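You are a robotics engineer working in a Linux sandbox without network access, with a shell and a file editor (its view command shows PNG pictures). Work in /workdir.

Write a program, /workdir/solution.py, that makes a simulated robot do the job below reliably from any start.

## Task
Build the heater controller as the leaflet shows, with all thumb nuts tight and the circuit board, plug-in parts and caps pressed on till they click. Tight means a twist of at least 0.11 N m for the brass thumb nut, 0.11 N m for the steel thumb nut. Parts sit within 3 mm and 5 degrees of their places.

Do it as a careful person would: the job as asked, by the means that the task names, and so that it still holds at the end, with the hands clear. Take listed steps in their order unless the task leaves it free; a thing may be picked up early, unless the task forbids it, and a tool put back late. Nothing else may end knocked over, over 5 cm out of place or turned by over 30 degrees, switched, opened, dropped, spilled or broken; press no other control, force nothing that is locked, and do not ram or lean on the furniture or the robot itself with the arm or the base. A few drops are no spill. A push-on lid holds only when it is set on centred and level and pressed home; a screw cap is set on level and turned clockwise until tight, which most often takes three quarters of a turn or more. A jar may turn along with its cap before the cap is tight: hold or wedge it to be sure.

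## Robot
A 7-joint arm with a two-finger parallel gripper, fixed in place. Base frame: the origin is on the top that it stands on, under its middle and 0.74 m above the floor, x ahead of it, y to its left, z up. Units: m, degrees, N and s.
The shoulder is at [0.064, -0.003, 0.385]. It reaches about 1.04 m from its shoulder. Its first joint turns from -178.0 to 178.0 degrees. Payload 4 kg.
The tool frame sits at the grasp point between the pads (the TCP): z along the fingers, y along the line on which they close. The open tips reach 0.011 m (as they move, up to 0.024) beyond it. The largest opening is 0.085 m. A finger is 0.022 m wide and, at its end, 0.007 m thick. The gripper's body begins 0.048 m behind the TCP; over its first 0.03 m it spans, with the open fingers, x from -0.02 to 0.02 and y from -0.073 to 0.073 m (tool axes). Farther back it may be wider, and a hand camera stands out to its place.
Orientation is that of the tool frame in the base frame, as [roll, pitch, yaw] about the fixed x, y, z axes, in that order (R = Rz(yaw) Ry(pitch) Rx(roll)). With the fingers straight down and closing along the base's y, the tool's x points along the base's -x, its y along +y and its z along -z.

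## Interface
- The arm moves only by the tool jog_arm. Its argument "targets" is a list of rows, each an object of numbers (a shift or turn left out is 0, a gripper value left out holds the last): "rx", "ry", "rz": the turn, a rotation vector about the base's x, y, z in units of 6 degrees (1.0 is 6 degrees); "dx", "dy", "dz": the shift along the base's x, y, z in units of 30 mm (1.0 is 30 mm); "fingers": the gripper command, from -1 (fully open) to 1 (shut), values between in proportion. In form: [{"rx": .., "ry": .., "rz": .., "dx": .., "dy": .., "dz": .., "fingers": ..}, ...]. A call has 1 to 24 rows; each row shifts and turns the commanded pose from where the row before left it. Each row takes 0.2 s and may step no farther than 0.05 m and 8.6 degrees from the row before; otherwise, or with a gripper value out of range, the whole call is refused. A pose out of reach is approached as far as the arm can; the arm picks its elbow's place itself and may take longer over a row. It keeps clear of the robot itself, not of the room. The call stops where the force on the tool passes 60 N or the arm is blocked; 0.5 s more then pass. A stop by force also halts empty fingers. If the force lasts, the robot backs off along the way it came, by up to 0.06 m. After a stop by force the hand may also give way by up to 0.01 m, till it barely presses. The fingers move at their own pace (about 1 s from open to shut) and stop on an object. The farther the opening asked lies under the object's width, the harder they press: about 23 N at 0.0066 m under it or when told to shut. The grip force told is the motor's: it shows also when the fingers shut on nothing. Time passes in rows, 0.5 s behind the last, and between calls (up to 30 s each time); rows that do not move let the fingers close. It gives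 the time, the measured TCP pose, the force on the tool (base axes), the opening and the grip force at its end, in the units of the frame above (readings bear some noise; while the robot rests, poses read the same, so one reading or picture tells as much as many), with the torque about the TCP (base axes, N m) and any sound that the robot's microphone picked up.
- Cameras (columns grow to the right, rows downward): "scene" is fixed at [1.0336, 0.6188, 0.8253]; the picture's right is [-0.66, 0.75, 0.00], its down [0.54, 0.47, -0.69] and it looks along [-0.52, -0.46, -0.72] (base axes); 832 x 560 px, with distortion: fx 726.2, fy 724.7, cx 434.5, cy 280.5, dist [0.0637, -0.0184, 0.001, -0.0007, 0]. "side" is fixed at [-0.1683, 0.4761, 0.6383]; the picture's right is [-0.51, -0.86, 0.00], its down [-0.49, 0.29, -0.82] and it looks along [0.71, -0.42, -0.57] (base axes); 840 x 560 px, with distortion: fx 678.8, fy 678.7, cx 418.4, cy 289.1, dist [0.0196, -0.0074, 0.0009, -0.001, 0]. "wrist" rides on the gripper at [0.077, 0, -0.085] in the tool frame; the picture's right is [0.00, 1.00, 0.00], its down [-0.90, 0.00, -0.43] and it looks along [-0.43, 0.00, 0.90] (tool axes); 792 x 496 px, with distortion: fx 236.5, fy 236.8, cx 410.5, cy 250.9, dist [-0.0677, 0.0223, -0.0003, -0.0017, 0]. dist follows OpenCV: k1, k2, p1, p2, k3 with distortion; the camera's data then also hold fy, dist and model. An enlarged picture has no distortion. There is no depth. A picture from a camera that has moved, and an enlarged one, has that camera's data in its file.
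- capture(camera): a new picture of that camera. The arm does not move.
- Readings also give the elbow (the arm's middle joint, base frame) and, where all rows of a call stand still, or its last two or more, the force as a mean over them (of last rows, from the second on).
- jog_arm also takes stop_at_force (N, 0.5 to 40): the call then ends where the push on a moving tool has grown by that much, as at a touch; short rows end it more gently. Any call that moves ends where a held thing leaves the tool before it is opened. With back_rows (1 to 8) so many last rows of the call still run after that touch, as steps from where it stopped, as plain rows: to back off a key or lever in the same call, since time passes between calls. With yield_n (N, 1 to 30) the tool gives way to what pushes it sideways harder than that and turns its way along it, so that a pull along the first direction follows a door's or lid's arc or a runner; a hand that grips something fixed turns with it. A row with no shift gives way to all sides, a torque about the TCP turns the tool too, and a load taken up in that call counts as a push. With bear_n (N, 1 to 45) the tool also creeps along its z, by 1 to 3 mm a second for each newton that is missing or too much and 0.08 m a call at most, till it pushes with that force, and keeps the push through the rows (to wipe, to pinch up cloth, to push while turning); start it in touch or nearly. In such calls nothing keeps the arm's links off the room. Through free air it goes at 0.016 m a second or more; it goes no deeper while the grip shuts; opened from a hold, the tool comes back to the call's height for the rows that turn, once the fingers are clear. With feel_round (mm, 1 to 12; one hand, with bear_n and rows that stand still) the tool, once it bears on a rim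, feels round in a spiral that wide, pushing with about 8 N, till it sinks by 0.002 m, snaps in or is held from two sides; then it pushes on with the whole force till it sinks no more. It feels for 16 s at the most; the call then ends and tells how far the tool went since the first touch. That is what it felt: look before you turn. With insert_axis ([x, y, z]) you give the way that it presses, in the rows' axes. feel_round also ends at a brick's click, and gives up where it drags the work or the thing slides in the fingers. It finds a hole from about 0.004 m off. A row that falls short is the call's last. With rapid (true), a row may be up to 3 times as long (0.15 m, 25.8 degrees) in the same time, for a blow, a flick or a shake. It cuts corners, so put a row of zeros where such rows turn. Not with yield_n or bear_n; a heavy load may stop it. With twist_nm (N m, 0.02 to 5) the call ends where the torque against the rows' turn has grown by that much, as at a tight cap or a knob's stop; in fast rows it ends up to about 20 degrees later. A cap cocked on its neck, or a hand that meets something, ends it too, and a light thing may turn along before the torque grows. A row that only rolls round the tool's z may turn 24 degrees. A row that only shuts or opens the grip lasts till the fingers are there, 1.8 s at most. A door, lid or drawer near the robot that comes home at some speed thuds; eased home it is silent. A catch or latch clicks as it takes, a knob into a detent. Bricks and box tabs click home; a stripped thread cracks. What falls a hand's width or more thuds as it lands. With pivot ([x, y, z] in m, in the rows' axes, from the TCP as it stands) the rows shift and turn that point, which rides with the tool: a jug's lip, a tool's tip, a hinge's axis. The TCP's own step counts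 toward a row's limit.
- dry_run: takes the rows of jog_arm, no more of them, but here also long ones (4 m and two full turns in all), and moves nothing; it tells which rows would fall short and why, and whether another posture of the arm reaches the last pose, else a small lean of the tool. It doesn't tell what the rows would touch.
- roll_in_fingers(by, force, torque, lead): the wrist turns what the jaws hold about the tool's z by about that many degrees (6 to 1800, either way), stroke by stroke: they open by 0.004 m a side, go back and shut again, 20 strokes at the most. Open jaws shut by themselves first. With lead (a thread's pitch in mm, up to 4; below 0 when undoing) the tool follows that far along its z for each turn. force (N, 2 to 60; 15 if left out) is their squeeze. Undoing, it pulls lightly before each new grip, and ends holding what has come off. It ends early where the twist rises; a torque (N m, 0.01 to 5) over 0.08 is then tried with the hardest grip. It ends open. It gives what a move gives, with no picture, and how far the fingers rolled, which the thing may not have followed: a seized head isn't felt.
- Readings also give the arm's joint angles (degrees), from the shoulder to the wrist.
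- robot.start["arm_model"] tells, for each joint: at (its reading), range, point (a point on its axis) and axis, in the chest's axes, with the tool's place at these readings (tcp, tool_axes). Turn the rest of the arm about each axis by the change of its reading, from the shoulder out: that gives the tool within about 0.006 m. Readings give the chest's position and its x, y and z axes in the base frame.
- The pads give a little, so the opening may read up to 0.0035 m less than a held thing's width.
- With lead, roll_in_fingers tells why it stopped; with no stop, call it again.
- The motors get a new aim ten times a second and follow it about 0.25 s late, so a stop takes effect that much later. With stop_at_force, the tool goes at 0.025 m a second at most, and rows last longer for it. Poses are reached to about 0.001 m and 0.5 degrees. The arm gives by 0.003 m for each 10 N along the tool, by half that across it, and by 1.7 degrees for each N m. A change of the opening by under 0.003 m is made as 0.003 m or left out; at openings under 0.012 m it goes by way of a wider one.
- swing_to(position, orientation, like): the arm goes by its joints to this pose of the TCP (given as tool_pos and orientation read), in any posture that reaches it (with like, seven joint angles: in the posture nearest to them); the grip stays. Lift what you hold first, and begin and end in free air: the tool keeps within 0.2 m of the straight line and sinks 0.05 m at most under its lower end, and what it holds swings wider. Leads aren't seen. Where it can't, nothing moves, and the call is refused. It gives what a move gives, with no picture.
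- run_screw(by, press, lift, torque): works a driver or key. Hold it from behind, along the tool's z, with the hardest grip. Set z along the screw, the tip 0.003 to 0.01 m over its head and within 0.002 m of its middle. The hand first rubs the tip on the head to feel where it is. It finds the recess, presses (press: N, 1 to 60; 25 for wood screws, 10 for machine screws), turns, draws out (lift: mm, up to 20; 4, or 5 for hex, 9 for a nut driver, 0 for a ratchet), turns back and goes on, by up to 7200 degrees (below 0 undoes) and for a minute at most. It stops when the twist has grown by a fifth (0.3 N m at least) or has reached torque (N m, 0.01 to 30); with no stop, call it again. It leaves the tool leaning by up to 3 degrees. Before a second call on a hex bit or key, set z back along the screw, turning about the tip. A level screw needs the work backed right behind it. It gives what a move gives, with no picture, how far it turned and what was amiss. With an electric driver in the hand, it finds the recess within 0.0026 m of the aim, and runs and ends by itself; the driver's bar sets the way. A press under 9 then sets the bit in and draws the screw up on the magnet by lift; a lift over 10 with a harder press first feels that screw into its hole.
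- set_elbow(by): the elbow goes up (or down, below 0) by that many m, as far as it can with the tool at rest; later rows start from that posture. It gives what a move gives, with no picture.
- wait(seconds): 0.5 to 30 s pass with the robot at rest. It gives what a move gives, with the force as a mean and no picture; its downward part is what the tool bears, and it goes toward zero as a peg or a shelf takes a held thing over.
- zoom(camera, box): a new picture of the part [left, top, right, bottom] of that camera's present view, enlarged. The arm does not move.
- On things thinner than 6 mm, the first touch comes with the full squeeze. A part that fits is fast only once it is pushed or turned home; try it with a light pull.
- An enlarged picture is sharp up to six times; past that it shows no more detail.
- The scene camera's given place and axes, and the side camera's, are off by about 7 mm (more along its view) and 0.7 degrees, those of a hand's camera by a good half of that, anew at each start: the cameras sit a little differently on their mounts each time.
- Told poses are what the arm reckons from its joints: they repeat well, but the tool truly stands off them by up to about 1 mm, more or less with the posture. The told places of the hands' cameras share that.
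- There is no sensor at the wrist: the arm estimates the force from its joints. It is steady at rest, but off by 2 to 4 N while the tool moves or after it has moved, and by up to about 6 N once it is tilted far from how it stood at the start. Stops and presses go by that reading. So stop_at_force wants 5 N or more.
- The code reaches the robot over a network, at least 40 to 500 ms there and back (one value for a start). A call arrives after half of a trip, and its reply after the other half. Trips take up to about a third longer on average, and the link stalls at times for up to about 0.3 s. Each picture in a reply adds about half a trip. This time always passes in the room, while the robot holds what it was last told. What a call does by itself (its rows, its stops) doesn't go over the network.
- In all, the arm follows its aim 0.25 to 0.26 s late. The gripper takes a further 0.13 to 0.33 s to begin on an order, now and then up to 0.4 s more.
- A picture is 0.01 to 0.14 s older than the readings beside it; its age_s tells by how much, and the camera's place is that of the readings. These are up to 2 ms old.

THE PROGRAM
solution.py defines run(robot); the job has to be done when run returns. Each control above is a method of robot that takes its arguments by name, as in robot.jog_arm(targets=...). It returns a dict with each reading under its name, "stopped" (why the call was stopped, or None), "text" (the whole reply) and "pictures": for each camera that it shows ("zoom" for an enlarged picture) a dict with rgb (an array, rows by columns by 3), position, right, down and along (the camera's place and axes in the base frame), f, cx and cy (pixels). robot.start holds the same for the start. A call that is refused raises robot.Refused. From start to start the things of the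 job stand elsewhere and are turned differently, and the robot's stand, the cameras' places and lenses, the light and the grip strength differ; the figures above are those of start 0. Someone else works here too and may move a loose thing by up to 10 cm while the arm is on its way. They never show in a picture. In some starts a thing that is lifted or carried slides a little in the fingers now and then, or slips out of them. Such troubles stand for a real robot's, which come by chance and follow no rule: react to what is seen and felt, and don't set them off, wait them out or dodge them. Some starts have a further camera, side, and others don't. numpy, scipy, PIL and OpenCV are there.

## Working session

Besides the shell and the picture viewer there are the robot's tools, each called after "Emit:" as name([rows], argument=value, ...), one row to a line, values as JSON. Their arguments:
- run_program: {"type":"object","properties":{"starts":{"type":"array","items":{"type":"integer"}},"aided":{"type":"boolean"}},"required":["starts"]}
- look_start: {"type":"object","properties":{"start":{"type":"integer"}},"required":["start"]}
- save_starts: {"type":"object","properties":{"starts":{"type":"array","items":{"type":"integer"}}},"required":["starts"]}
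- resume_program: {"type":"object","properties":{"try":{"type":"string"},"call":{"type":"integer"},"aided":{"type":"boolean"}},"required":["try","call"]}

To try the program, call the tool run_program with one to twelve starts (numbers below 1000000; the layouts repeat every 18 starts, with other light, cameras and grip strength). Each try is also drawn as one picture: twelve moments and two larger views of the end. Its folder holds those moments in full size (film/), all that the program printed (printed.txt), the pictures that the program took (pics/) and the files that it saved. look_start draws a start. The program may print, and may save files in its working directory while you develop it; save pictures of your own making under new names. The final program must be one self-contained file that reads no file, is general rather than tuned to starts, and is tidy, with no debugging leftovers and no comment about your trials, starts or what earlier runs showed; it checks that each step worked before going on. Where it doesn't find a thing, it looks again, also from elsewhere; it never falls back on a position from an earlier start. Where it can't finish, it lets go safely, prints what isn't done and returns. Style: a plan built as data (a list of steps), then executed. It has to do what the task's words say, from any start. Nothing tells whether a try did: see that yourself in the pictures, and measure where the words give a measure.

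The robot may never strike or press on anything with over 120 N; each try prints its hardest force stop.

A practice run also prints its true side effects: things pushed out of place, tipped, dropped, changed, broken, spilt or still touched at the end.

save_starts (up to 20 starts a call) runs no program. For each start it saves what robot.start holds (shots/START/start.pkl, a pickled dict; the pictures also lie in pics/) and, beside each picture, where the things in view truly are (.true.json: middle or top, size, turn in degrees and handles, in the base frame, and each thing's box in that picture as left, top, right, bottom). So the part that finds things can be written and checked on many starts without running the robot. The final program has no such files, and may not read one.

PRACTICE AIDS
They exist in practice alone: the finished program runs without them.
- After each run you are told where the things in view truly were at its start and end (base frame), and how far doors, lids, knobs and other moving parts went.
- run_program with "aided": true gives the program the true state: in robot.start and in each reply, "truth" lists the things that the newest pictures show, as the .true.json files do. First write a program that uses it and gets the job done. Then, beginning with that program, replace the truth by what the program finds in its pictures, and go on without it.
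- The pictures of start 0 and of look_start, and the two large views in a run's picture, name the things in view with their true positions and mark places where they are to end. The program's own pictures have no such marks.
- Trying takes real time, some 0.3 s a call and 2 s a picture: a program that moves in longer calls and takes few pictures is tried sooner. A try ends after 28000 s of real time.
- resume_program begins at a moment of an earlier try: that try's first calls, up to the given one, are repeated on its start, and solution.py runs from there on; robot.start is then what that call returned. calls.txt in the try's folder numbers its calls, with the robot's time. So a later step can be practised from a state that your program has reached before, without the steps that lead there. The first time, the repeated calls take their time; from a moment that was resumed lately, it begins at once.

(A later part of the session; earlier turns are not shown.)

```bash
cd /workdir; cat src/10_geometry.py src/30_vision.py
```

```text
"""Builds the heater controller that the leaflet shows.

Things are found by fitting their known edges to pictures of the hand camera. Grasps are chosen by a
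small planner that checks reach and clearance. Lengths are in metres unless they are marked with MM.
"""
import itertools
from contextlib import suppress
from dataclasses import dataclass, replace
from functools import cache, cached_property

import cv2
import numpy as np
from scipy.optimize import least_squares
from scipy.spatial.transform import Rotation

MM = 1e-3
UP = np.array([0.0, 0.0, 1.0])
IDENTITY = np.eye(4)


# ------------------------------------------------------------------------------------------ frames

def frame(position=(0, 0, 0), rotation=None):
    pose = IDENTITY.copy()
    pose[:3, 3] = position
    if rotation is not None:
        pose[:3, :3] = rotation
    return pose


def shift(x=0.0, y=0.0, z=0.0):
    return frame((x, y, z))


def turn(axis, degrees):
    """A turn about the frame's x, y or z."""
    i, j = {"x": (1, 2), "y": (2, 0), "z": (0, 1)}[axis]
    c, s = np.cos(np.radians(degrees)), np.sin(np.radians(degrees))
    pose = IDENTITY.copy()
    pose[i, i], pose[i, j], pose[j, i], pose[j, j] = c, -s, s, c
    return pose


def inverse(pose):
    return frame(-pose[:3, :3].T @ pose[:3, 3], pose[:3, :3].T)


def apply(pose, points):
    return np.asarray(points) @ pose[:3, :3].T + pose[:3, 3]


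def unit(vectors):
    return vectors / np.maximum(np.linalg.norm(vectors, axis=-1, keepdims=True), 1e-12)


def lattice(*axes):
    return np.array(list(itertools.product(*axes)), float)


def nudged(pose, step):
    """The pose shifted by step[:3] and turned about its own origin by step[3:], in the outer axes."""
    return frame(pose[:3, 3] + step[:3], cv2.Rodrigues(np.array(step[3:], float))[0] @ pose[:3, :3])


def difference(pose, other):
    """The step that nudges other to pose."""
    spin = Rotation.from_matrix(pose[:3, :3] @ other[:3, :3].T).as_rotvec()
    return np.r_[pose[:3, 3] - other[:3, 3], spin]


def apart(pose, other):
    """Distance and angle (degrees) between two poses."""
    step = difference(pose, other)
    return np.linalg.norm(step[:3]), np.degrees(np.linalg.norm(step[3:]))


def heading(pose):
    return np.degrees(np.arctan2(pose[1, 0], pose[0, 0]))


def lean(pose):
    return np.degrees(np.arccos(np.clip(pose[2, 2], -1, 1)))


def wrapped(degrees):
    return (degrees + 180.0) % 360.0 - 180.0


def hand_down(yaw, tilt=0.0):
    """Fingers down with the camera on the side of yaw; a positive tilt raises the camera's side."""
    return turn("z", yaw) @ turn("y", -tilt) @ turn("x", 180)


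# ------------------------------------------------------------------------------------------ shapes

class Shape:
    """Edges (for seeing) and solids (for hiding and clearance) of a rigid thing, drawn in millimetres."""

    def __init__(self, pitch):
        self.pitch = pitch
        self.edges = np.zeros((0, 13))    # point, direction, the two faces' normals, rounding
        self.solids = np.zeros((0, 7))    # centre, half sizes, 1 for an upright cylinder

    def _add(self, points, direction, normal, other, rounding=0.0):
        columns = [np.broadcast_to(c, points.shape) for c in (points * MM, direction, normal, other)]
        self.edges = np.vstack([self.edges, np.hstack(columns + [np.full((len(points), 1), rounding * MM)])])

    def line(self, a, b, normal, other=None, rounding=0.0):
        a, b = np.array(a, float), np.array(b, float)
        count = max(2, round(np.linalg.norm(b - a) / self.pitch))
        along = (np.arange(count)[:, None] + 1.0) / (count + 1)
        self._add(a + along * (b - a), unit(b - a), normal, normal if other is None else other, rounding)
        return self

    def ring(self, x, y, z, diameter, facing=1, rim=False):
        count = max(12, round(np.pi * diameter / self.pitch))
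        angle = np.arange(count) * 2 * np.pi / count
        out = np.column_stack([np.cos(angle), np.sin(angle), 0 * angle])
        self._add(out * diameter / 2 + (x, y, z), np.cross(UP, out), facing * UP, out if rim else facing * UP)
        return self

    def patch(self, x, y, z, length, width):
        corners = [(x + i * length / 2, y + j * width / 2, z) for i, j in ((-1, -1), (1, -1), (1, 1), (-1, 1))]
        for a, b in zip(corners, corners[1:] + corners[:1]):
            self.line(a, b, UP)
        return self

    def solid(self, x, y, low, high, length, width, cylinder=False):
        row = np.array([x, y, (low + high) / 2, length / 2, width / 2, (high - low) / 2]) * MM
        self.solids = np.vstack([self.solids, np.r_[row, cylinder]])
        return self

    def box(self, x, y, low, high, length, width, rounding=0.0, foot=True):
        centre = np.array([x, y, (low + high) / 2])
        half = np.array([length, width, high - low]) / 2 - rounding
        for axis, i, j in itertools.product(range(3), (-1, 1), (-1, 1)):
            along, normal, other = np.roll(np.eye(3), -axis, axis=0) * [[1], [i], [j]]
            if foot or min(normal[2], other[2]) >= 0:
                middle = centre + half * (normal + other)
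                self.line(middle - half * along, middle + half * along, normal, other, rounding)
        return self.solid(x, y, low, high, length, width)

    def cylinder(self, x, y, low, high, diameter, chamfer=0.0, foot=False):
        self.ring(x, y, high, diameter - 2 * chamfer, rim=True)
        if foot:
            self.ring(x, y, low, diameter - 2 * chamfer, facing=-1, rim=True)
        for i, j in itertools.product((-1, 1), (-1, 1)):
            self.line((x, y, low + chamfer), (x, y, high - chamfer), (i, 0, 0), (0, j, 0), diameter / 2)
        return self.solid(x, y, low, high, diameter, diameter, cylinder=True)

    def joined(self, other):
        both = Shape(self.pitch)
        both.edges, both.solids = np.vstack([self.edges, other.edges]), np.vstack([self.solids, other.solids])
        return both

    def outline(self, eye):
        """Edge points, their directions and whether they face an eye at this place."""
        point, direction, normal, other = np.split(self.edges[:, :12], 4, axis=1)
        rounding = self.edges[:, 12]
        sight = unit(eye - point)
        a, b = np.sum(normal * sight, 1), np.sum(other * sight, 1)
        bulge = unit(normal * np.abs(b)[:, None] + other * np.abs(a)[:, None])
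        facing = np.where(rounding > 0, a * b < 0, np.maximum(a, b) > 0.08)
        return point + rounding[:, None] * bulge, direction, facing

    def hides(self, points, eye, grown):
        """Whether the solids, grown by that much, stand between each point and the eye."""
        half = np.maximum(self.solids[:, 3:6] + grown, 1e-5).T[:, :, None]
        origin = points.T[:, None] - self.solids.T[:3, :, None]
        ray = (eye - points).T[:, None] + 1e-12
        middle, reach = -origin / ray, half / np.abs(ray)
        near, far = np.maximum((middle - reach).max(0), 0), np.minimum((middle + reach).min(0), 1)
        closest = -np.sum(origin[:2] * ray[:2], 0) / np.sum(ray[:2] ** 2, 0)
        x, y = origin[:2] + np.minimum(np.maximum(closest, near), far) * ray[:2]
        return ((near < far) & ((self.solids[:, 6:] == 0) | (x * x + y * y < half[0] ** 2))).any(0)

    def distance(self, points):
        """Each point's distance from the nearest solid; below zero inside."""
        gap = np.abs(points[:, None] - self.solids[:, :3]) - self.solids[:, 3:6]
        round_ = self.solids[:, 6] > 0
        radial = np.linalg.norm(points[:, None, :2] - self.solids[round_, :2], axis=2)
        gap[:, round_, 0], gap[:, round_, 1] = radial - self.solids[round_, 3], -1.0
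        return (np.linalg.norm(np.maximum(gap, 0), axis=2) + np.minimum(gap.max(2), 0)).min(1)

    def lowest(self, up):
        """How far the solids reach along this direction, at the least."""
        flat = np.where(self.solids[:, 6] > 0, self.solids[:, 3] * np.hypot(*up[:2]), self.solids[:, 3:5] @ np.abs(up[:2]))
        return np.min(self.solids[:, :3] @ up - flat - self.solids[:, 5] * abs(up[2]))

    @cached_property
    def corners(self):
        signs = np.array(list(itertools.product((-1, 1), repeat=3)))
        return (self.solids[:, None, :3] + signs * self.solids[:, None, 3:6]).reshape(-1, 3)

    @cached_property
    def middle(self):
        return (self.corners.min(0) + self.corners.max(0)) / 2

    @cached_property
    def half(self):
        return self.corners.max(0) - self.middle

    @cached_property
    def radius(self):
        return float(np.linalg.norm(self.half))


# ------------------------------------------------------------------------------------------ seeing

@dataclass(eq=False)
class Body:
    """A shape at a place: in the base frame, or in the tool's frame while it is held."""
    shape: Shape
    pose: np.ndarray
    held: bool = False

    def placed(self, view):
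        return view.tool @ self.pose if self.held else self.pose


class View:
    """A picture without distortion, with its camera and the hand's state when it was taken."""
    WAYS = 8

    def __init__(self, picture, mount=None, opening=OPEN):
        axes = np.column_stack([picture["right"], picture["down"], picture["along"]])
        self.camera = frame(picture["position"], Rotation.from_matrix(axes).as_matrix())
        self.f, self.centre = float(picture["f"]), np.array([picture["cx"], picture["cy"]])
        self.rgb = np.ascontiguousarray(picture["rgb"])
        if picture.get("dist") is not None:
            lens = np.array([[self.f, 0, picture["cx"]], [0, picture.get("fy", self.f), picture["cy"]], [0, 0, 1]])
            ideal = np.array([[self.f, 0, picture["cx"]], [0, self.f, picture["cy"]], [0, 0, 1]])
            self.rgb = cv2.undistort(self.rgb, lens, np.array(picture["dist"], float), None, ideal)
        self.size = np.array(self.rgb.shape[1::-1])
        self.image = cv2.GaussianBlur(np.sqrt(self.rgb.astype(np.float32) + 8) * 22, (0, 0), 0.9)
        self.tool = self.hand = None
        self._evidence = {}
        if mount is not None:
            self.tool, self.hand = self.camera @ inverse(MOUNT), Body(hand_shape(opening), np.eye(4), held=True)
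            self.camera = self.tool @ mount

    @property
    def eye(self):
        return self.camera[:3, 3]

    def project(self, points):
        local = (points - self.eye) @ self.camera[:3, :3]
        return self.f * local[..., :2] / np.maximum(local[..., 2:], 1e-3) + self.centre

    def inside(self, pixels, border=4):
        return np.all((pixels > border) & (pixels < self.size - 1 - border), axis=-1)

    def ray(self, pixels):
        flat = (np.asarray(pixels, float) - self.centre) / self.f
        return np.concatenate([flat, np.ones_like(flat[..., :1])], axis=-1) @ self.camera[:3, :3].T

    def at_height(self, pixels, height):
        ray = self.ray(pixels)
        return self.eye + ray * (height - self.eye[2]) / np.minimum(ray[..., 2:], -1e-3)

    def scale(self, point):
        """Pixels to the metre at that point."""
        return self.f / max((point - self.eye) @ self.camera[:3, 2], 0.02)

    def sample(self, image, pixels):
        pixels = pixels.astype(np.float32)
        return cv2.remap(image, pixels[..., 0], pixels[..., 1], cv2.INTER_LINEAR, borderMode=cv2.BORDER_REPLICATE)

    def unhidden(self, points, others):
        clear = np.ones(len(points), bool)
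        if len(points):
            sight = np.linspace(points.mean(0), self.eye, 12)
            width = np.abs(points - sight[0]).max() * 1.7 + np.linalg.norm(sight[1] - sight[0]) / 2
            for other, grown in others:
                back = inverse(other.placed(self))
                if (np.abs(apply(back, sight) - other.shape.middle) < other.shape.half + width).all(1).any():
                    clear &= ~other.shape.hides(apply(back, points), apply(back, self.eye), grown)
        return clear

    def edges(self, body, others=(), stride=1):
        """A body's visible edge points, their pixels and their normals in the picture."""
        pose = body.placed(self)
        points, directions, facing = body.shape.outline(apply(inverse(pose), self.eye))
        points, directions = apply(pose, points[facing][::stride]), directions[facing][::stride] @ pose[:3, :3].T
        pixels = self.project(points)
        tangents = self.project(points + MM * directions) - pixels
        keep = self.inside(pixels) & (np.linalg.norm(tangents, axis=1) > 0.25 * MM * self.scale(pose[:3, 3]))
        if not self.hand or body.shape is not self.hand.shape:
            screens = [(body, -0.3 * MM)] + [(other, -0.1 * MM) for other in others if other is not body]
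            screens += [(self.hand, (0.25 if body.held else 1.2) * MM)] if self.hand else []
            keep[keep] = self.unhidden(points[keep], screens)
        return points[keep], pixels[keep], unit(tangents[keep])[:, ::-1] * (-1, 1)

    def nearest_edges(self, pixels, normals, reach):
        """How far along each normal the picture has an edge, and whether it has one."""
        offsets = np.arange(-reach - 2, reach + 3, dtype=float)
        lines = pixels[:, None] + offsets[:, None] * normals[:, None]
        sideways = 1.5 * normals[:, None, ::-1] * (-1, 1)
        left, middle, right = (self.sample(self.image, lines + k * sideways) for k in (-1, 0, 1))
        profile = (left + middle + right) / 3
        strength = np.linalg.norm(profile[:, 2:] - profile[:, :-2], axis=2) / 2
        askew = np.linalg.norm(right - left, axis=2)[:, 2:-2] / 3
        before, here, after = strength[:, :-2], strength[:, 1:-1], strength[:, 2:]
        peak = (here > before) & (here >= after) & (here > 2.2) & (here > 1.3 * askew)
        offsets = offsets[2:-2] + 0.5 * (before - after) / np.where(peak, before - 2 * here + after, -1e3)
        merit = np.where(peak, np.sqrt(here) * np.exp(-2 * (offsets / reach) ** 2), 0)
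        best = np.arange(len(pixels)), merit.argmax(1)
        return offsets[best], merit[best] > 0

    def evidence(self, slack):
        """For each way that an edge may run, how well one shows within slack pixels of each pixel."""
        if slack not in self._evidence:
            dx, dy = (cv2.Sobel(self.image, cv2.CV_32F, *order, scale=1 / 8) for order in ((1, 0), (0, 1)))
            xx, yy, xy = (dx * dx).sum(2), (dy * dy).sum(2), (dx * dy).sum(2)
            disc = cv2.getStructuringElement(cv2.MORPH_ELLIPSE, (2 * (slack // 2) + 1,) * 2)
            maps = []
            for angle in np.arange(self.WAYS) * np.pi / self.WAYS:
                c, s = float(np.cos(angle)), float(np.sin(angle))
                across = np.maximum(c * c * xx + 2 * c * s * xy + s * s * yy, 0)
                strength = np.sqrt(across) - 1.7 * np.sqrt(np.maximum(xx + yy - across, 0))
                level = cv2.dilate(np.clip((strength - 1.2) / 4, 0, 1), disc)
                maps.append(cv2.GaussianBlur(level, (0, 0), max(0.5, slack / 3)))
            self._evidence[slack] = np.uint8(255 * np.array(maps) * np.pad(np.ones(self.size[::-1] - 2), 1))
        return self._evidence[slack]


def spread(sideways, upward, tilt, twist):
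    """How far a pose may be off (mm, mm, degrees, degrees), as a sigma for each of its six ways."""
    return np.r_[np.array([sideways, sideways, upward]) * MM, np.radians([tilt, tilt, twist])]


def search(views, shape, poses, shifts, slack, others=(), held=False, points=110):
    """Tries each pose at each shift. Gives (score, pose) with each pose's best shift, the best first."""
    results = []
    for pose in poses:
        total, count = np.zeros(len(shifts)), 0
        for view in views:
            body = Body(shape, pose, held)
            places, _, normals = view.edges(body, others, stride=max(1, len(shape.edges) // (2 * points)))
            local = np.float32((places - view.eye) @ view.camera[:3, :3]).T[:, None]
            steps = np.float32((shifts @ view.tool[:3, :3].T if held else shifts) @ view.camera[:3, :3]).T[:, :, None]
            x, y, depth = local + steps
            u, v = (np.clip(np.int32(view.f * each / depth + float(centre + 0.5)), 0, size - 1)
                    for each, centre, size in zip((x, y), view.centre, view.size))
            ways = np.round(np.arctan2(normals[:, 1], normals[:, 0]) * View.WAYS / np.pi).astype(int) % View.WAYS
            maps = view.evidence(int(np.clip(2 * round(slack * view.scale(body.placed(view)[:3, 3]) / 2), 2, 12)))
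            total += maps.take((ways * view.size[1] + v) * view.size[0] + u).sum(1) / 255
            count += len(places)
        results.append((total.max() / (count + 12 * len(views)), shift(*shifts[total.argmax()]) @ pose))
    return sorted(results, key=lambda result: -result[0])


def grid(radius, step, heights=(0.0,)):
    line = np.arange(-round(radius / step), round(radius / step) + 1) * step
    return lattice(line, line, heights)


def edge_equations(view, body, others, reach):
    """Each seen edge point's miss in pixels, and its gradient against a shift of the point."""
    points, pixels, normals = view.edges(body, others)
    if not len(points):
        return points, points, np.zeros(0), 0
    offsets, found = view.nearest_edges(pixels, normals, reach)
    local = (points - view.eye) @ view.camera[:3, :3]
    slope = np.column_stack([normals, -np.sum(normals * local[:, :2], 1) / local[:, 2]]) * view.f / local[:, 2:]
    return points[found], (slope @ view.camera[:3, :3].T)[found], offsets[found], len(points)


def lever(points, gradients, pose, outer):
    """Gradients against a nudge of pose, whose outer frame stands at outer."""
    return np.hstack([gradients @ outer[:3, :3], np.cross(points - (outer @ pose)[:3, 3], gradients) @ outer[:3, :3]])


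def solve(rows, misses, drift, sigma, width):
    """A robust least-squares step that also pulls back towards the first guess."""
    step, prior = np.zeros(len(sigma)), 1.5 ** 2 / sigma ** 2
    for _ in range(5):
        weights = 1 / (1 + ((misses - rows @ step) / width) ** 2)
        step = np.linalg.solve(rows.T @ (rows * weights[:, None]) + np.diag(prior),
                               rows.T @ (weights * misses) - prior * drift)
    return step


def match(views, body, others=()):
    """The share of a body's visible edge points that have an edge under them, and how many are visible."""
    hits = total = 0
    for view in views:
        _, _, misses, count = edge_equations(view, body, others, 3)
        allowed = np.clip(0.3 * MM * view.scale(body.placed(view)[:3, 3]), 1.0, 2.5)
        hits, total = hits + np.sum(np.abs(misses) < allowed), total + count
    return hits / (total + 8), total


def fit(views, body, sigma, others=(), reaches=(10, 8, 6, 4, 3, 3), anchor=None):
    """Moves the body's pose onto the edges in the pictures and tells how well it matches."""
    anchor = body.pose if anchor is None else anchor
    for reach in reaches:
        rows, misses = [], []
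        for view in views:
            points, gradients, miss, _ = edge_equations(view, body, others, reach)
            rows.append(lever(points, gradients, body.pose, view.tool if body.held else np.eye(4)))
            misses.append(miss)
        step = solve(np.vstack(rows), np.concatenate(misses), difference(body.pose, anchor), sigma, reach / 4)
        body.pose = nudged(body.pose, step)
    return match(views, body, others)[0]


def calibrate(views, finger_views, chassis, seen):
    """Finds how the hand camera really sits, from the chassis as each view has seen it and from the pads."""
    anchor = chassis.pose

    def disagreement(step):
        correction, pose = nudged(MOUNT, step[:6]) @ inverse(MOUNT), nudged(anchor, step[6:])
        misses = [difference(view.tool @ correction @ inverse(view.tool) @ each, pose) / spread(0.3, 0.6, 0.3, 0.1)
                  for view, each in zip(views, seen)]
        return np.concatenate(misses + [step / np.r_[spread(4, 4, 0.5, 0.5), spread(20, 2, 0.15, 5)]])

    step = least_squares(disagreement, np.zeros(12), x_scale=1e-3, loss="soft_l1").x
    mount, chassis.pose = nudged(MOUNT, step[:6]), nudged(anchor, step[6:])
    sigma = np.r_[spread(4, 4, 0.5, 0.5), spread(20, 2, 0.03, 5), np.tile(spread(0.04, 0.04, 0.01, 0.01), len(views))]
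    slips = np.zeros((len(views), 6))
    for round_, reach in enumerate((8, 8, 6, 6, 6, 4, 3, 3)):
        if round_ == 3:
            depths = np.arange(-6, 6, 0.25) * MM
            depth = max(depths, key=lambda z: match(finger_views, Body(finger_views[0].hand.shape, shift(z=z), True))[0])
            mount, chassis.pose = shift(z=-depth) @ mount, shift(z=depth) @ chassis.pose
        rows, misses = [], []
        for index, view in enumerate(views + finger_views):
            on_chassis = index < len(views)
            view.camera = (nudged(view.tool, slips[index]) if on_chassis else view.tool) @ mount
            points, gradients, miss, _ = edge_equations(view, chassis if on_chassis else view.hand, (), reach)
            row = np.zeros((len(miss), len(sigma)))
            row[:, :6] = -lever(points, gradients, mount, view.tool)
            if on_chassis:
                row[:, 6:12] = lever(points, gradients, chassis.pose, np.eye(4))
                row[:, 12 + 6 * index:18 + 6 * index] = -lever(points, gradients, view.tool, np.eye(4))
            rows.append(row)
            misses.append(miss)
        drift = np.r_[difference(mount, MOUNT), difference(chassis.pose, anchor), slips.ravel()]
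        step = solve(np.vstack(rows), np.concatenate(misses), drift, sigma, reach / 4)
        mount, chassis.pose = nudged(mount, step[:6]), nudged(chassis.pose, step[6:12])
        slips += step[12:].reshape(-1, 6)
    for view in views + finger_views:
        view.camera = view.tool @ mount
    return mount


def find_chassis(view):
    """Looks for a grey plate on the yellowish mat, then tests the chassis' edges there: (score, pose)."""
    cell, height, shape = 5 * MM, (MAT_THICKNESS - MAT_TOP) * MM, chassis_shape()
    xs, ys = np.meshgrid(np.arange(-0.5, 1.0, cell), np.arange(-1.0, 1.0, cell))
    pixels = view.project(np.dstack([xs, ys, np.full_like(xs, height)]))
    logs = np.log(view.sample(view.rgb, pixels).astype(np.float32) + 10)
    yellowness = np.clip((logs[..., 0] + logs[..., 1]) / 2 - logs[..., 2], -0.2, 0.45)
    x, y = np.meshgrid(*[np.arange(-30, 31) * cell] * 2)
    yaws, responses = np.arange(0, 180, 5), []
    for c, s in zip(np.cos(np.radians(yaws)), np.sin(np.radians(yaws))):
        outside = np.maximum(np.abs(c * x + s * y) - 0.095, np.abs(c * y - s * x) - 0.065)
        plate, ring = outside < 0, (outside > 0) & (outside < 0.03)
        responses.append(cv2.filter2D(yellowness, -1, ring / ring.sum() - plate / plate.sum()))
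    responses = np.array(responses) * (view.inside(pixels, 30) & (np.hypot(xs, ys) < 0.8))
    poses = []
    for _ in range(5):
        k, row, column = np.unravel_index(responses.argmax(), responses.shape)
        responses[:, max(row - 16, 0):row + 16, max(column - 16, 0):column + 16] = 0
        poses += [shift(xs[row, column], ys[row, column], height) @ turn("z", yaws[k] + flip + more)
                  for flip in (0, 180) for more in (-10, -5, 0, 5, 10)]
    results = [(0.0, poses[0])]
    for _, pose in search([view], shape, poses, grid(0.018, 0.003), 0.004, points=200)[:6]:
        body = Body(shape, pose)
        fit([view], body, spread(10, 8, 0.7, 4), reaches=(5, 4, 3, 3))
        score, count = match([view], body)
        results.append((score * min(1.0, count / 400), body.pose))
    return max(results, key=lambda result: result[0])
```

```bash
cd /workdir; cat src/35_finder.py src/40_arm.py
```

```text
# -------------------------------------------------------------------------------- finding the parts

def in_colour(rgb, name):
    colour = COLOURS[name]
    hue, saturation, value = np.moveaxis(cv2.cvtColor(np.float32(rgb), cv2.COLOR_RGB2HSV), -1, 0)
    hue = (hue + 30) % 360 - 30
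    return np.all([(low <= each) & (each <= high) for each, low, high in
                   zip((hue, saturation, value), colour[::2], colour[1::2])], axis=0)


def white_balance(views, chassis):
    """The gains that give the mat its usual colour."""
    points = apply(chassis, lattice(np.arange(-340, 350, 10), np.arange(75, 190, 10), [MAT_TOP]) * MM)
    pixels = [view.project(points) for view in views]
    colours = [view.sample(view.rgb, each[None])[0][view.inside(each)] for view, each in zip(views, pixels)]
    return MAT_COLOUR / np.median(np.vstack(colours), axis=0)


class TopView:
    """Pictures laid flat on the bench, to pick out the spots where a part may lie."""
    CELL, HEIGHT, CORNER = 1.5 * MM, (MAT_TOP + 10) * MM, np.array([-0.45, -0.33])

    def __init__(self, views, chassis, gains):
        self.views, self.chassis = views, chassis
        xs, ys = np.meshgrid(*(np.arange(low, high * MM + 0.005, self.CELL) for low, high in zip(self.CORNER, TABLE_HIGH)))
        self.points = apply(chassis, np.dstack([xs, ys, np.full_like(xs, self.HEIGHT)]))
        self.images, self.free = [], []
        for view in views:
            pixels = view.project(self.points)
            blurred = cv2.GaussianBlur(view.rgb, (0, 0), max(0.5, 0.4 * self.CELL * view.f / view.eye[2]))
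            self.images.append(np.float32(view.sample(blurred, pixels) * gains))
            self.free.append(np.uint8(view.inside(pixels)))
            self._cover(view, self.free[-1], view.hand)

    def _cover(self, view, free, body):
        eye = apply(inverse(self.chassis), view.eye)
        for corners in apply(inverse(self.chassis) @ body.placed(view), body.shape.corners).reshape(-1, 8, 3):
            if corners[:, 2].min() < eye[2]:
                flat = eye + (corners - eye) * (eye[2] - self.HEIGHT) / np.maximum(eye[2] - corners[:, 2:], 0.02)
                hull = cv2.convexHull(np.int32(np.round((flat[:, :2] - self.CORNER) / self.CELL)))
                cv2.fillConvexPoly(free, hull, 0)
                cv2.polylines(free, [hull], True, 0, 2)

    def cover(self, body):
        """Leaves out what this body hides."""
        for view, free in zip(self.views, self.free):
            self._cover(view, free, body)

    def spots(self, kind, count):
        """The likeliest places of a part of this kind."""
        radius = round(kind.patch * MM / self.CELL)
        disc = np.float32(cv2.getStructuringElement(cv2.MORPH_ELLIPSE, (2 * radius + 1,) * 2))
        total, seen = 0.0, 0.5
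        for image, free in zip(self.images, self.free):
            mask = in_colour(image, kind.colour)
            if kind.colour == "gold":
                mask &= in_colour(image, "brass") | (image.max(2) > 1.2)
            response = cv2.filter2D(np.float32(mask & free), -1, disc / disc.sum())
            if kind.colour == "steel":
                response = np.minimum(2 * response, 1) * self.roundness(image, free, radius + 2)
            total, seen = total + response * free, seen + free
        response, spots = cv2.GaussianBlur(np.float32(total / seen), (0, 0), radius / 3), []
        while len(spots) < count and response.max() > 0.06:
            row, column = np.unravel_index(response.argmax(), response.shape)
            spots.append(self.points[row, column])
            cv2.circle(response, (int(column), int(row)), 2 * radius + 2, 0, -1)
        return spots

    @staticmethod
    def roundness(image, free, radius):
        """How much the edges round each cell run all ways, as they do round a small thing."""
        grey = np.log(image.mean(2) + 0.05)
        dx, dy = cv2.Sobel(grey, -1, 1, 0), cv2.Sobel(grey, -1, 0, 1)
        weight = cv2.erode(free, np.ones((3, 3))) / (dx * dx + dy * dy + 0.1)
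        xx, yy, xy = (cv2.blur(each * weight, (2 * radius + 1,) * 2) for each in (dx * dx, dy * dy, dx * dy))
        return 2 * (xx + yy - np.hypot(xx - yy, 2 * xy))


def distinct(rotations, symmetry, degrees):
    """The rotations without those that give a part of this symmetry nearly the same look as an earlier one."""
    kept, limit = [], np.cos(np.radians(degrees))
    for rotation in rotations:
        if kept:
            x, _, z = np.einsum("nij,ij->jn", np.array(kept)[:, :3, :3], rotation[:3, :3])
            if np.any((z > limit) & ((symmetry == 0) | ((np.abs(x) if symmetry == 2 else x) > limit))):
                continue
        kept.append(rotation)
    return kept


def standing_at(kind, rotation, spot, level, eye):
    """The part's pose in this rotation on that level, with its middle in line with the eye and the spot."""
    height = level + kind.shape.middle @ rotation[2, :3] - kind.shape.lowest(rotation[2, :3])
    return shift(*eye + (spot - eye) * (eye[2] - height) / (eye[2] - spot[2])) @ rotation @ shift(*-kind.shape.middle)


def colour_share(views, body, colour, gains, others=()):
    """How much of what shows of the body's first solid has this colour."""
    solid, coloured, shown = body.shape.solids[0], 0.0, 1e-6
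    inner = solid[:3] + lattice(*[np.linspace(-0.6, 0.6, 5)] * 3) * solid[3:6]
    for view in views:
        points = apply(body.placed(view), inner)
        pixels = view.project(points)
        clear = view.inside(pixels) & view.unhidden(points, [(other, 0) for other in (*others, view.hand)])
        area = cv2.contourArea(cv2.convexHull(np.float32(pixels)))
        coloured += area * np.sum(clear & in_colour(view.sample(view.rgb, pixels[None]) * gains, colour)[0])
        shown += area * clear.sum()
    return coloured / shown


def best_fit(views, kind, poses, reach, others, tries, held=False):
    """Shifts each pose by up to reach onto the edges and fits the likeliest ones: (score, pose)."""
    slack = max(reach / 6, 0.1 * kind.shape.radius if kind.shape.radius < 0.03 else 0.003)
    found = search(views, kind.shape, poses, grid(reach, slack * 0.7), slack, others, held, points=70)[:tries]
    results = [(0.0, poses[0])]
    for _, pose in found:
        body = Body(kind.shape, pose, held)
        results.append((refine(views, body, spread(3, 3, 8, 8), others, 2 * slack), body.pose))
    return max(results, key=lambda result: result[0])


def refine(views, body, sigma, others, miss):
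    """Fits a body that may be off by miss."""
    first = np.clip(miss * max(view.scale(body.placed(view)[:3, 3]) for view in views), 4, 24)
    return fit(views, body, sigma, others, np.round(np.geomspace(first, 3, 7)).astype(int))


def recognise(views, kind, spot, levels, others, thorough=True):
    """Finds how a part of this kind lies near the spot, on one of these levels: (score, pose)."""
    eye = min((view.eye for view in views), key=lambda eye: np.linalg.norm(eye[:2] - spot[:2]))
    step, reach = np.clip(0.17 / kind.shape.radius, 3, 15), 0.006 + 0.3 * kind.shape.radius
    rests = distinct([turn("z", yaw) @ turn(*rest) for rest in kind.rests for yaw in np.arange(0, 360, step)],
                     kind.symmetry, step / 2)
    poses = [standing_at(kind, rotation, spot, level, eye) for level in levels for rotation in rests]
    score, pose = best_fit(views, kind, poses, reach, others, 5)
    if thorough and score < 0.75 and len(kind.rests) > 1:
        anyhow = [frame(rotation=each) for each in Rotation.random(2500, 0).as_matrix()]
        poses = [standing_at(kind, rotation, apply(pose, kind.shape.middle), min(levels), eye)
                 for rotation in distinct(anyhow, kind.symmetry, 20 if kind.symmetry else 14)]
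        score, pose = max((score, pose), best_fit(views, kind, poses, 0.006, others, 10), key=lambda result: result[0])
    return score, pose


def find_panels(views, kind, chassis, others):
    """Scans the mat for panels of this kind's length that stand in their feet: (score, pose), the best first."""
    stood, found, results = kind.shape.joined(feet_shape(kind.shape)), [], []
    for x, y, yaw in itertools.product(np.arange(-300, 301, 60), np.arange(-160, 161, 54), (0, 90)):
        pose = chassis @ shift(x * MM, y * MM, MAT_TOP * MM) @ turn("z", yaw)
        near = sorted(views, key=lambda view: np.linalg.norm(view.eye - pose[:3, 3]))[:3]
        found += search(near, stood, [pose], grid(0.03, 0.0025) @ chassis[:3, :3].T, 0.003, points=90)
    for _, pose in sorted(found, key=lambda result: -result[0])[:14]:
        along = lattice(np.arange(-70, 70, 2), (-2, -1, 0, 1, 2), [0]) * MM @ pose[:3, :3].T
        leaning = [pose @ turn("x", angle) for angle in (-2, 0, 2)]
        body = Body(stood, search(views, stood, leaning, along, 0.001, others)[0][1])
        if all(apart(body.pose, other)[0] > 0.01 for _, other in results):
            results.append((refine(views, body, spread(3, 0.5, 2, 2), others, 0.001), body.pose))
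    return sorted(results, key=lambda result: -result[0])


# ----------------------------------------------------------------------------------------- the arm

class Arm:
    """The arm's kinematics, from the model that the robot tells. Joint angles are in radians."""

    def __init__(self, start):
        model, chest = start["arm_model"], frame(start["chest position"], np.transpose(start["chest axes"]))
        self.rest, self.limits = np.radians(model["at"]), np.radians(model["range"])
        self.points, self.axes = apply(chest, model["point"]), unit(np.array(model["axis"]) @ chest[:3, :3].T)
        self.tool = chest @ frame(model["tcp"], Rotation.from_matrix(np.transpose(model["tool_axes"])).as_matrix())
        self.skews = np.cross(np.eye(3), self.axes[:, None])
        self.shoulder = np.r_[self.points[0, :2], self.points[1, 2]]
        self.links = np.linalg.norm(np.diff(np.vstack([self.points[1::2], self.tool[:3, 3]]), axis=0), axis=1)

    def forward(self, angles):
        """The tool's pose, and each joint's point and axis."""
        change = (angles - self.rest)[:, None, None]
        turns = np.eye(3) + np.sin(change) * self.skews + (1 - np.cos(change)) * self.skews @ self.skews
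        rotation, offset, points, axes = np.eye(3), np.zeros(3), np.zeros((7, 3)), np.zeros((7, 3))
        for k in range(7):
            points[k], axes[k] = rotation @ self.points[k] + offset, rotation @ self.axes[k]
            rotation = rotation @ turns[k]
            offset = points[k] - rotation @ self.points[k]
        return frame(offset, rotation) @ self.tool, points, axes

    def refine(self, pose, angles):
        """Joint angles near the given ones that reach the pose, or None."""
        for _ in range(12):
            tool, points, axes = self.forward(angles)
            miss = np.r_[pose[:3, 3] - tool[:3, 3], 0.3 * cv2.Rodrigues(pose[:3, :3] @ tool[:3, :3].T)[0].ravel()]
            if np.linalg.norm(miss) < 0.3 * MM:
                return angles
            jacobian = np.vstack([np.cross(axes, tool[:3, 3] - points).T, 0.3 * axes.T])
            angles = angles + jacobian.T @ np.linalg.solve(jacobian @ jacobian.T + 1e-5 * np.eye(6), miss)
        return None

    def solutions(self, pose, swivel):
        """The postures that reach the pose with the elbow swivelled that many degrees from straight up."""
        upper, lower, hand = self.links
        to_wrist = pose[:3, 3] - hand * pose[:3, 2] - self.shoulder
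        span = np.linalg.norm(to_wrist)
        bend = (span ** 2 - upper ** 2 - lower ** 2) / (2 * upper * lower)
        if abs(bend) > 1:
            return
        along = to_wrist / span
        up = Rotation.from_rotvec(along * np.radians(swivel)).apply(unit(UP - along[2] * along))
        share = (upper + lower * bend) / span
        to_elbow, across = share * along + np.sqrt(1 - share ** 2) * up, np.cross(up, along)
        upper_arm = np.column_stack([np.cross(across, to_elbow), across, to_elbow])
        forearm = upper_arm @ turn("y", np.degrees(np.arccos(bend)))[:3, :3]
        seed = np.r_[self.zyz(upper_arm) * (1, 1, -1), np.arccos(bend),
                     self.zyz(forearm.T @ pose[:3, :3] * (-1, -1, 1)) * (-1, 1, -1)]
        angles = self.refine(pose, seed)
        if angles is not None:
            flipped = angles * (1, 1, 1, 1, 1, -1, 1) + np.array([0, 0, 0, 0, 1, 0, 1]) * np.pi
            yield from (np.radians(wrapped(np.degrees(each))) for each in (angles, flipped))

    @staticmethod
    def zyz(rotation):
        return np.array([np.arctan2(rotation[1, 2], rotation[0, 2]), np.arccos(np.clip(rotation[2, 2], -1, 1)),
                         np.arctan2(rotation[2, 1], -rotation[2, 0])])

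    def strain(self, angles):
        """How awkward a posture is: near a joint's limit, stretched out or with a straight wrist."""
        room = np.degrees(np.minimum(angles - self.limits[:, 0], self.limits[:, 1] - angles))
        elbow, roll, wrist = np.degrees(np.abs(angles[3:6]))
        if room.min() < 3 or elbow < 16 or wrist < 6:
            return np.inf
        return np.sum(np.maximum(20 - room, 0)) + max(35 - elbow, 0) + 2 * max(20 - wrist, 0) + 0.1 * roll

    def posture(self, poses):
        """The easiest posture at the first pose from which the arm can go on through the others: (strain, angles)."""
        best = np.inf, None
        for swivel in (0, -20, 20, -40, 40):
            if best[0] < abs(swivel) / 2:
                break
            for first in self.solutions(poses[0], swivel):
                angles, worst = first, self.strain(first)
                for pose in poses[1:]:
                    angles = self.refine(pose, angles) if worst < np.inf else None
                    worst = np.inf if angles is None else max(worst, self.strain(angles))
                if worst + abs(swivel) / 2 < best[0]:
                    best = worst + abs(swivel) / 2, first
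        return best

    def forearm_balls(self, angles):
        points = self.forward(angles)[1]
        return np.column_stack([np.linspace(points[3], points[5], 6), np.full(6, 0.05)])


def moved(pose, balls):
    return np.column_stack([apply(pose, balls[:, :3]), balls[:, 3]])


def clearance(balls, bodies, enough=0.03):
    """The least gap between the balls and the bodies, counted up to enough."""
    centre = balls[:, :3].mean(0)
    extent = np.max(np.linalg.norm(balls[:, :3] - centre, axis=1) + balls[:, 3])
    for body in bodies:
        rotation, origin = body.pose[:3, :3], body.pose[:3, 3]
        if max(np.abs((centre - origin) @ rotation - body.shape.middle) - body.shape.half) > extent + enough:
            continue
        local = (balls[:, :3] - origin) @ rotation
        near = np.all(np.abs(local - body.shape.middle) < body.shape.half + balls[:, 3:] + enough, axis=1)
        if near.any():
            enough = min(enough, np.min(body.shape.distance(local[near]) - balls[near, 3]))
    return enough


class Trouble(Exception):
    """A step went wrong in a way that another attempt may mend."""


class NoWay(Trouble):
    """The arm can't get there; nothing has moved."""


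class Hand:
    """The robot's controls in metres and poses, with its latest readings.

    tool is where the hand is measured to be, and aim is where it was last sent.
    """

    def __init__(self, robot):
        self.robot, self.mount, self.lens = robot, MOUNT, robot.start["pictures"]["wrist"]
        self.reply, self.tool, self.aim, self.heard = None, None, None, ""
        self._read(robot.start)

    def _read(self, reply, aim=None):
        rotation = Rotation.from_euler("xyz", reply["orientation"], degrees=True)
        self.reply, self.tool = reply, frame(reply["tool_pos"], rotation.as_matrix())
        followed = aim is not None and not reply["stopped"] and apart(aim, self.tool)[0] < 0.02
        self.aim = aim if followed else self.tool
        self.heard += f"{reply.get('heard') or ''} "

    @property
    def angles(self):
        return np.radians(self.reply["joint angles"])

    @property
    def width(self):
        return float(np.clip(self.reply["width"], 0, OPEN))

    @property
    def clicked(self):
        return "snap" in self.heard or "click" in self.heard

    def do(self, control, aim=None, **arguments):
        """Calls a control and tells why it stopped, if it did."""
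        try:
            self._read(getattr(self.robot, control)(**arguments), aim)
        except self.robot.Refused as refusal:
            raise Trouble(f"{control} was refused: {refusal}") from refusal
        return self.reply["stopped"]

    def move(self, goal, stride=0.025, **options):
        """Goes straight to the goal, in rows no longer than stride."""
        distance, angle = apart(goal, self.aim)
        count = min(int(max(distance / stride, angle / 6)) + 1, 24)
        step = difference(goal, self.aim) / count * np.repeat([1 / 0.03, np.degrees(1) / 6], 3)
        row = dict(zip(("dx", "dy", "dz", "rx", "ry", "rz"), step.tolist()))
        return self.do("jog_arm", goal, targets=[row] * count, **options)

    def rise(self, height, stride=0.025, **options):
        return self.move(shift(z=height) @ self.aim, stride, **options)

    def swing(self, goal, angles):
        orientation = Rotation.from_matrix(goal[:3, :3]).as_euler("xyz", degrees=True)
        return self.do("swing_to", goal, position=goal[:3, 3].tolist(), orientation=orientation.tolist(),
                       like=np.degrees(angles).tolist())

    def grip(self, opening):
        self.do("jog_arm", self.aim, targets=[{"fingers": float(np.clip(1 - 2 * opening / OPEN, -1, 1))}])

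    def feel(self, force, radius):
        """Bears down on a rim and feels round for the hole."""
        return self.do("jog_arm", targets=[{}] * 4, bear_n=force, feel_round=radius, insert_axis=[0, 0, -1])

    def look(self, points=None, margin=0.01):
        """A picture of the hand camera, enlarged to show these points with a margin round them."""
        if points is None:
            return View(self.robot.capture(camera="wrist")["pictures"]["wrist"], self.mount, self.width)
        local = apply(inverse(self.tool @ self.mount), points)
        local[:, 2] = np.maximum(local[:, 2], 0.02)
        size = np.array(self.lens["rgb"].shape[1::-1])
        matrix = np.array([[self.lens["f"], 0, self.lens["cx"]], [0, self.lens["f"], self.lens["cy"]], [0, 0, 1]])
        local[:, :2] = np.clip(local[:, :2], -2 * local[:, 2:], 2 * local[:, 2:])
        pixels = cv2.projectPoints(local, np.zeros(3), np.zeros(3), matrix, np.array(self.lens["dist"], float))[0][:, 0]
        border = margin * self.lens["f"] / local[:, 2:]
        low, high = np.maximum((pixels - border).min(0), 0), np.minimum((pixels + border).max(0), size)
        half = size / 2 * np.clip(np.max((high - low) / size), 1 / 6, 0.9)
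        middle = np.clip((low + high) / 2, half, size - half)
        box = np.round(np.r_[middle - half, middle + half]).astype(int).tolist()
        view = View(self.robot.zoom(camera="wrist", box=box)["pictures"]["zoom"], self.mount, self.width)
        self.tool = view.tool
        return view
```

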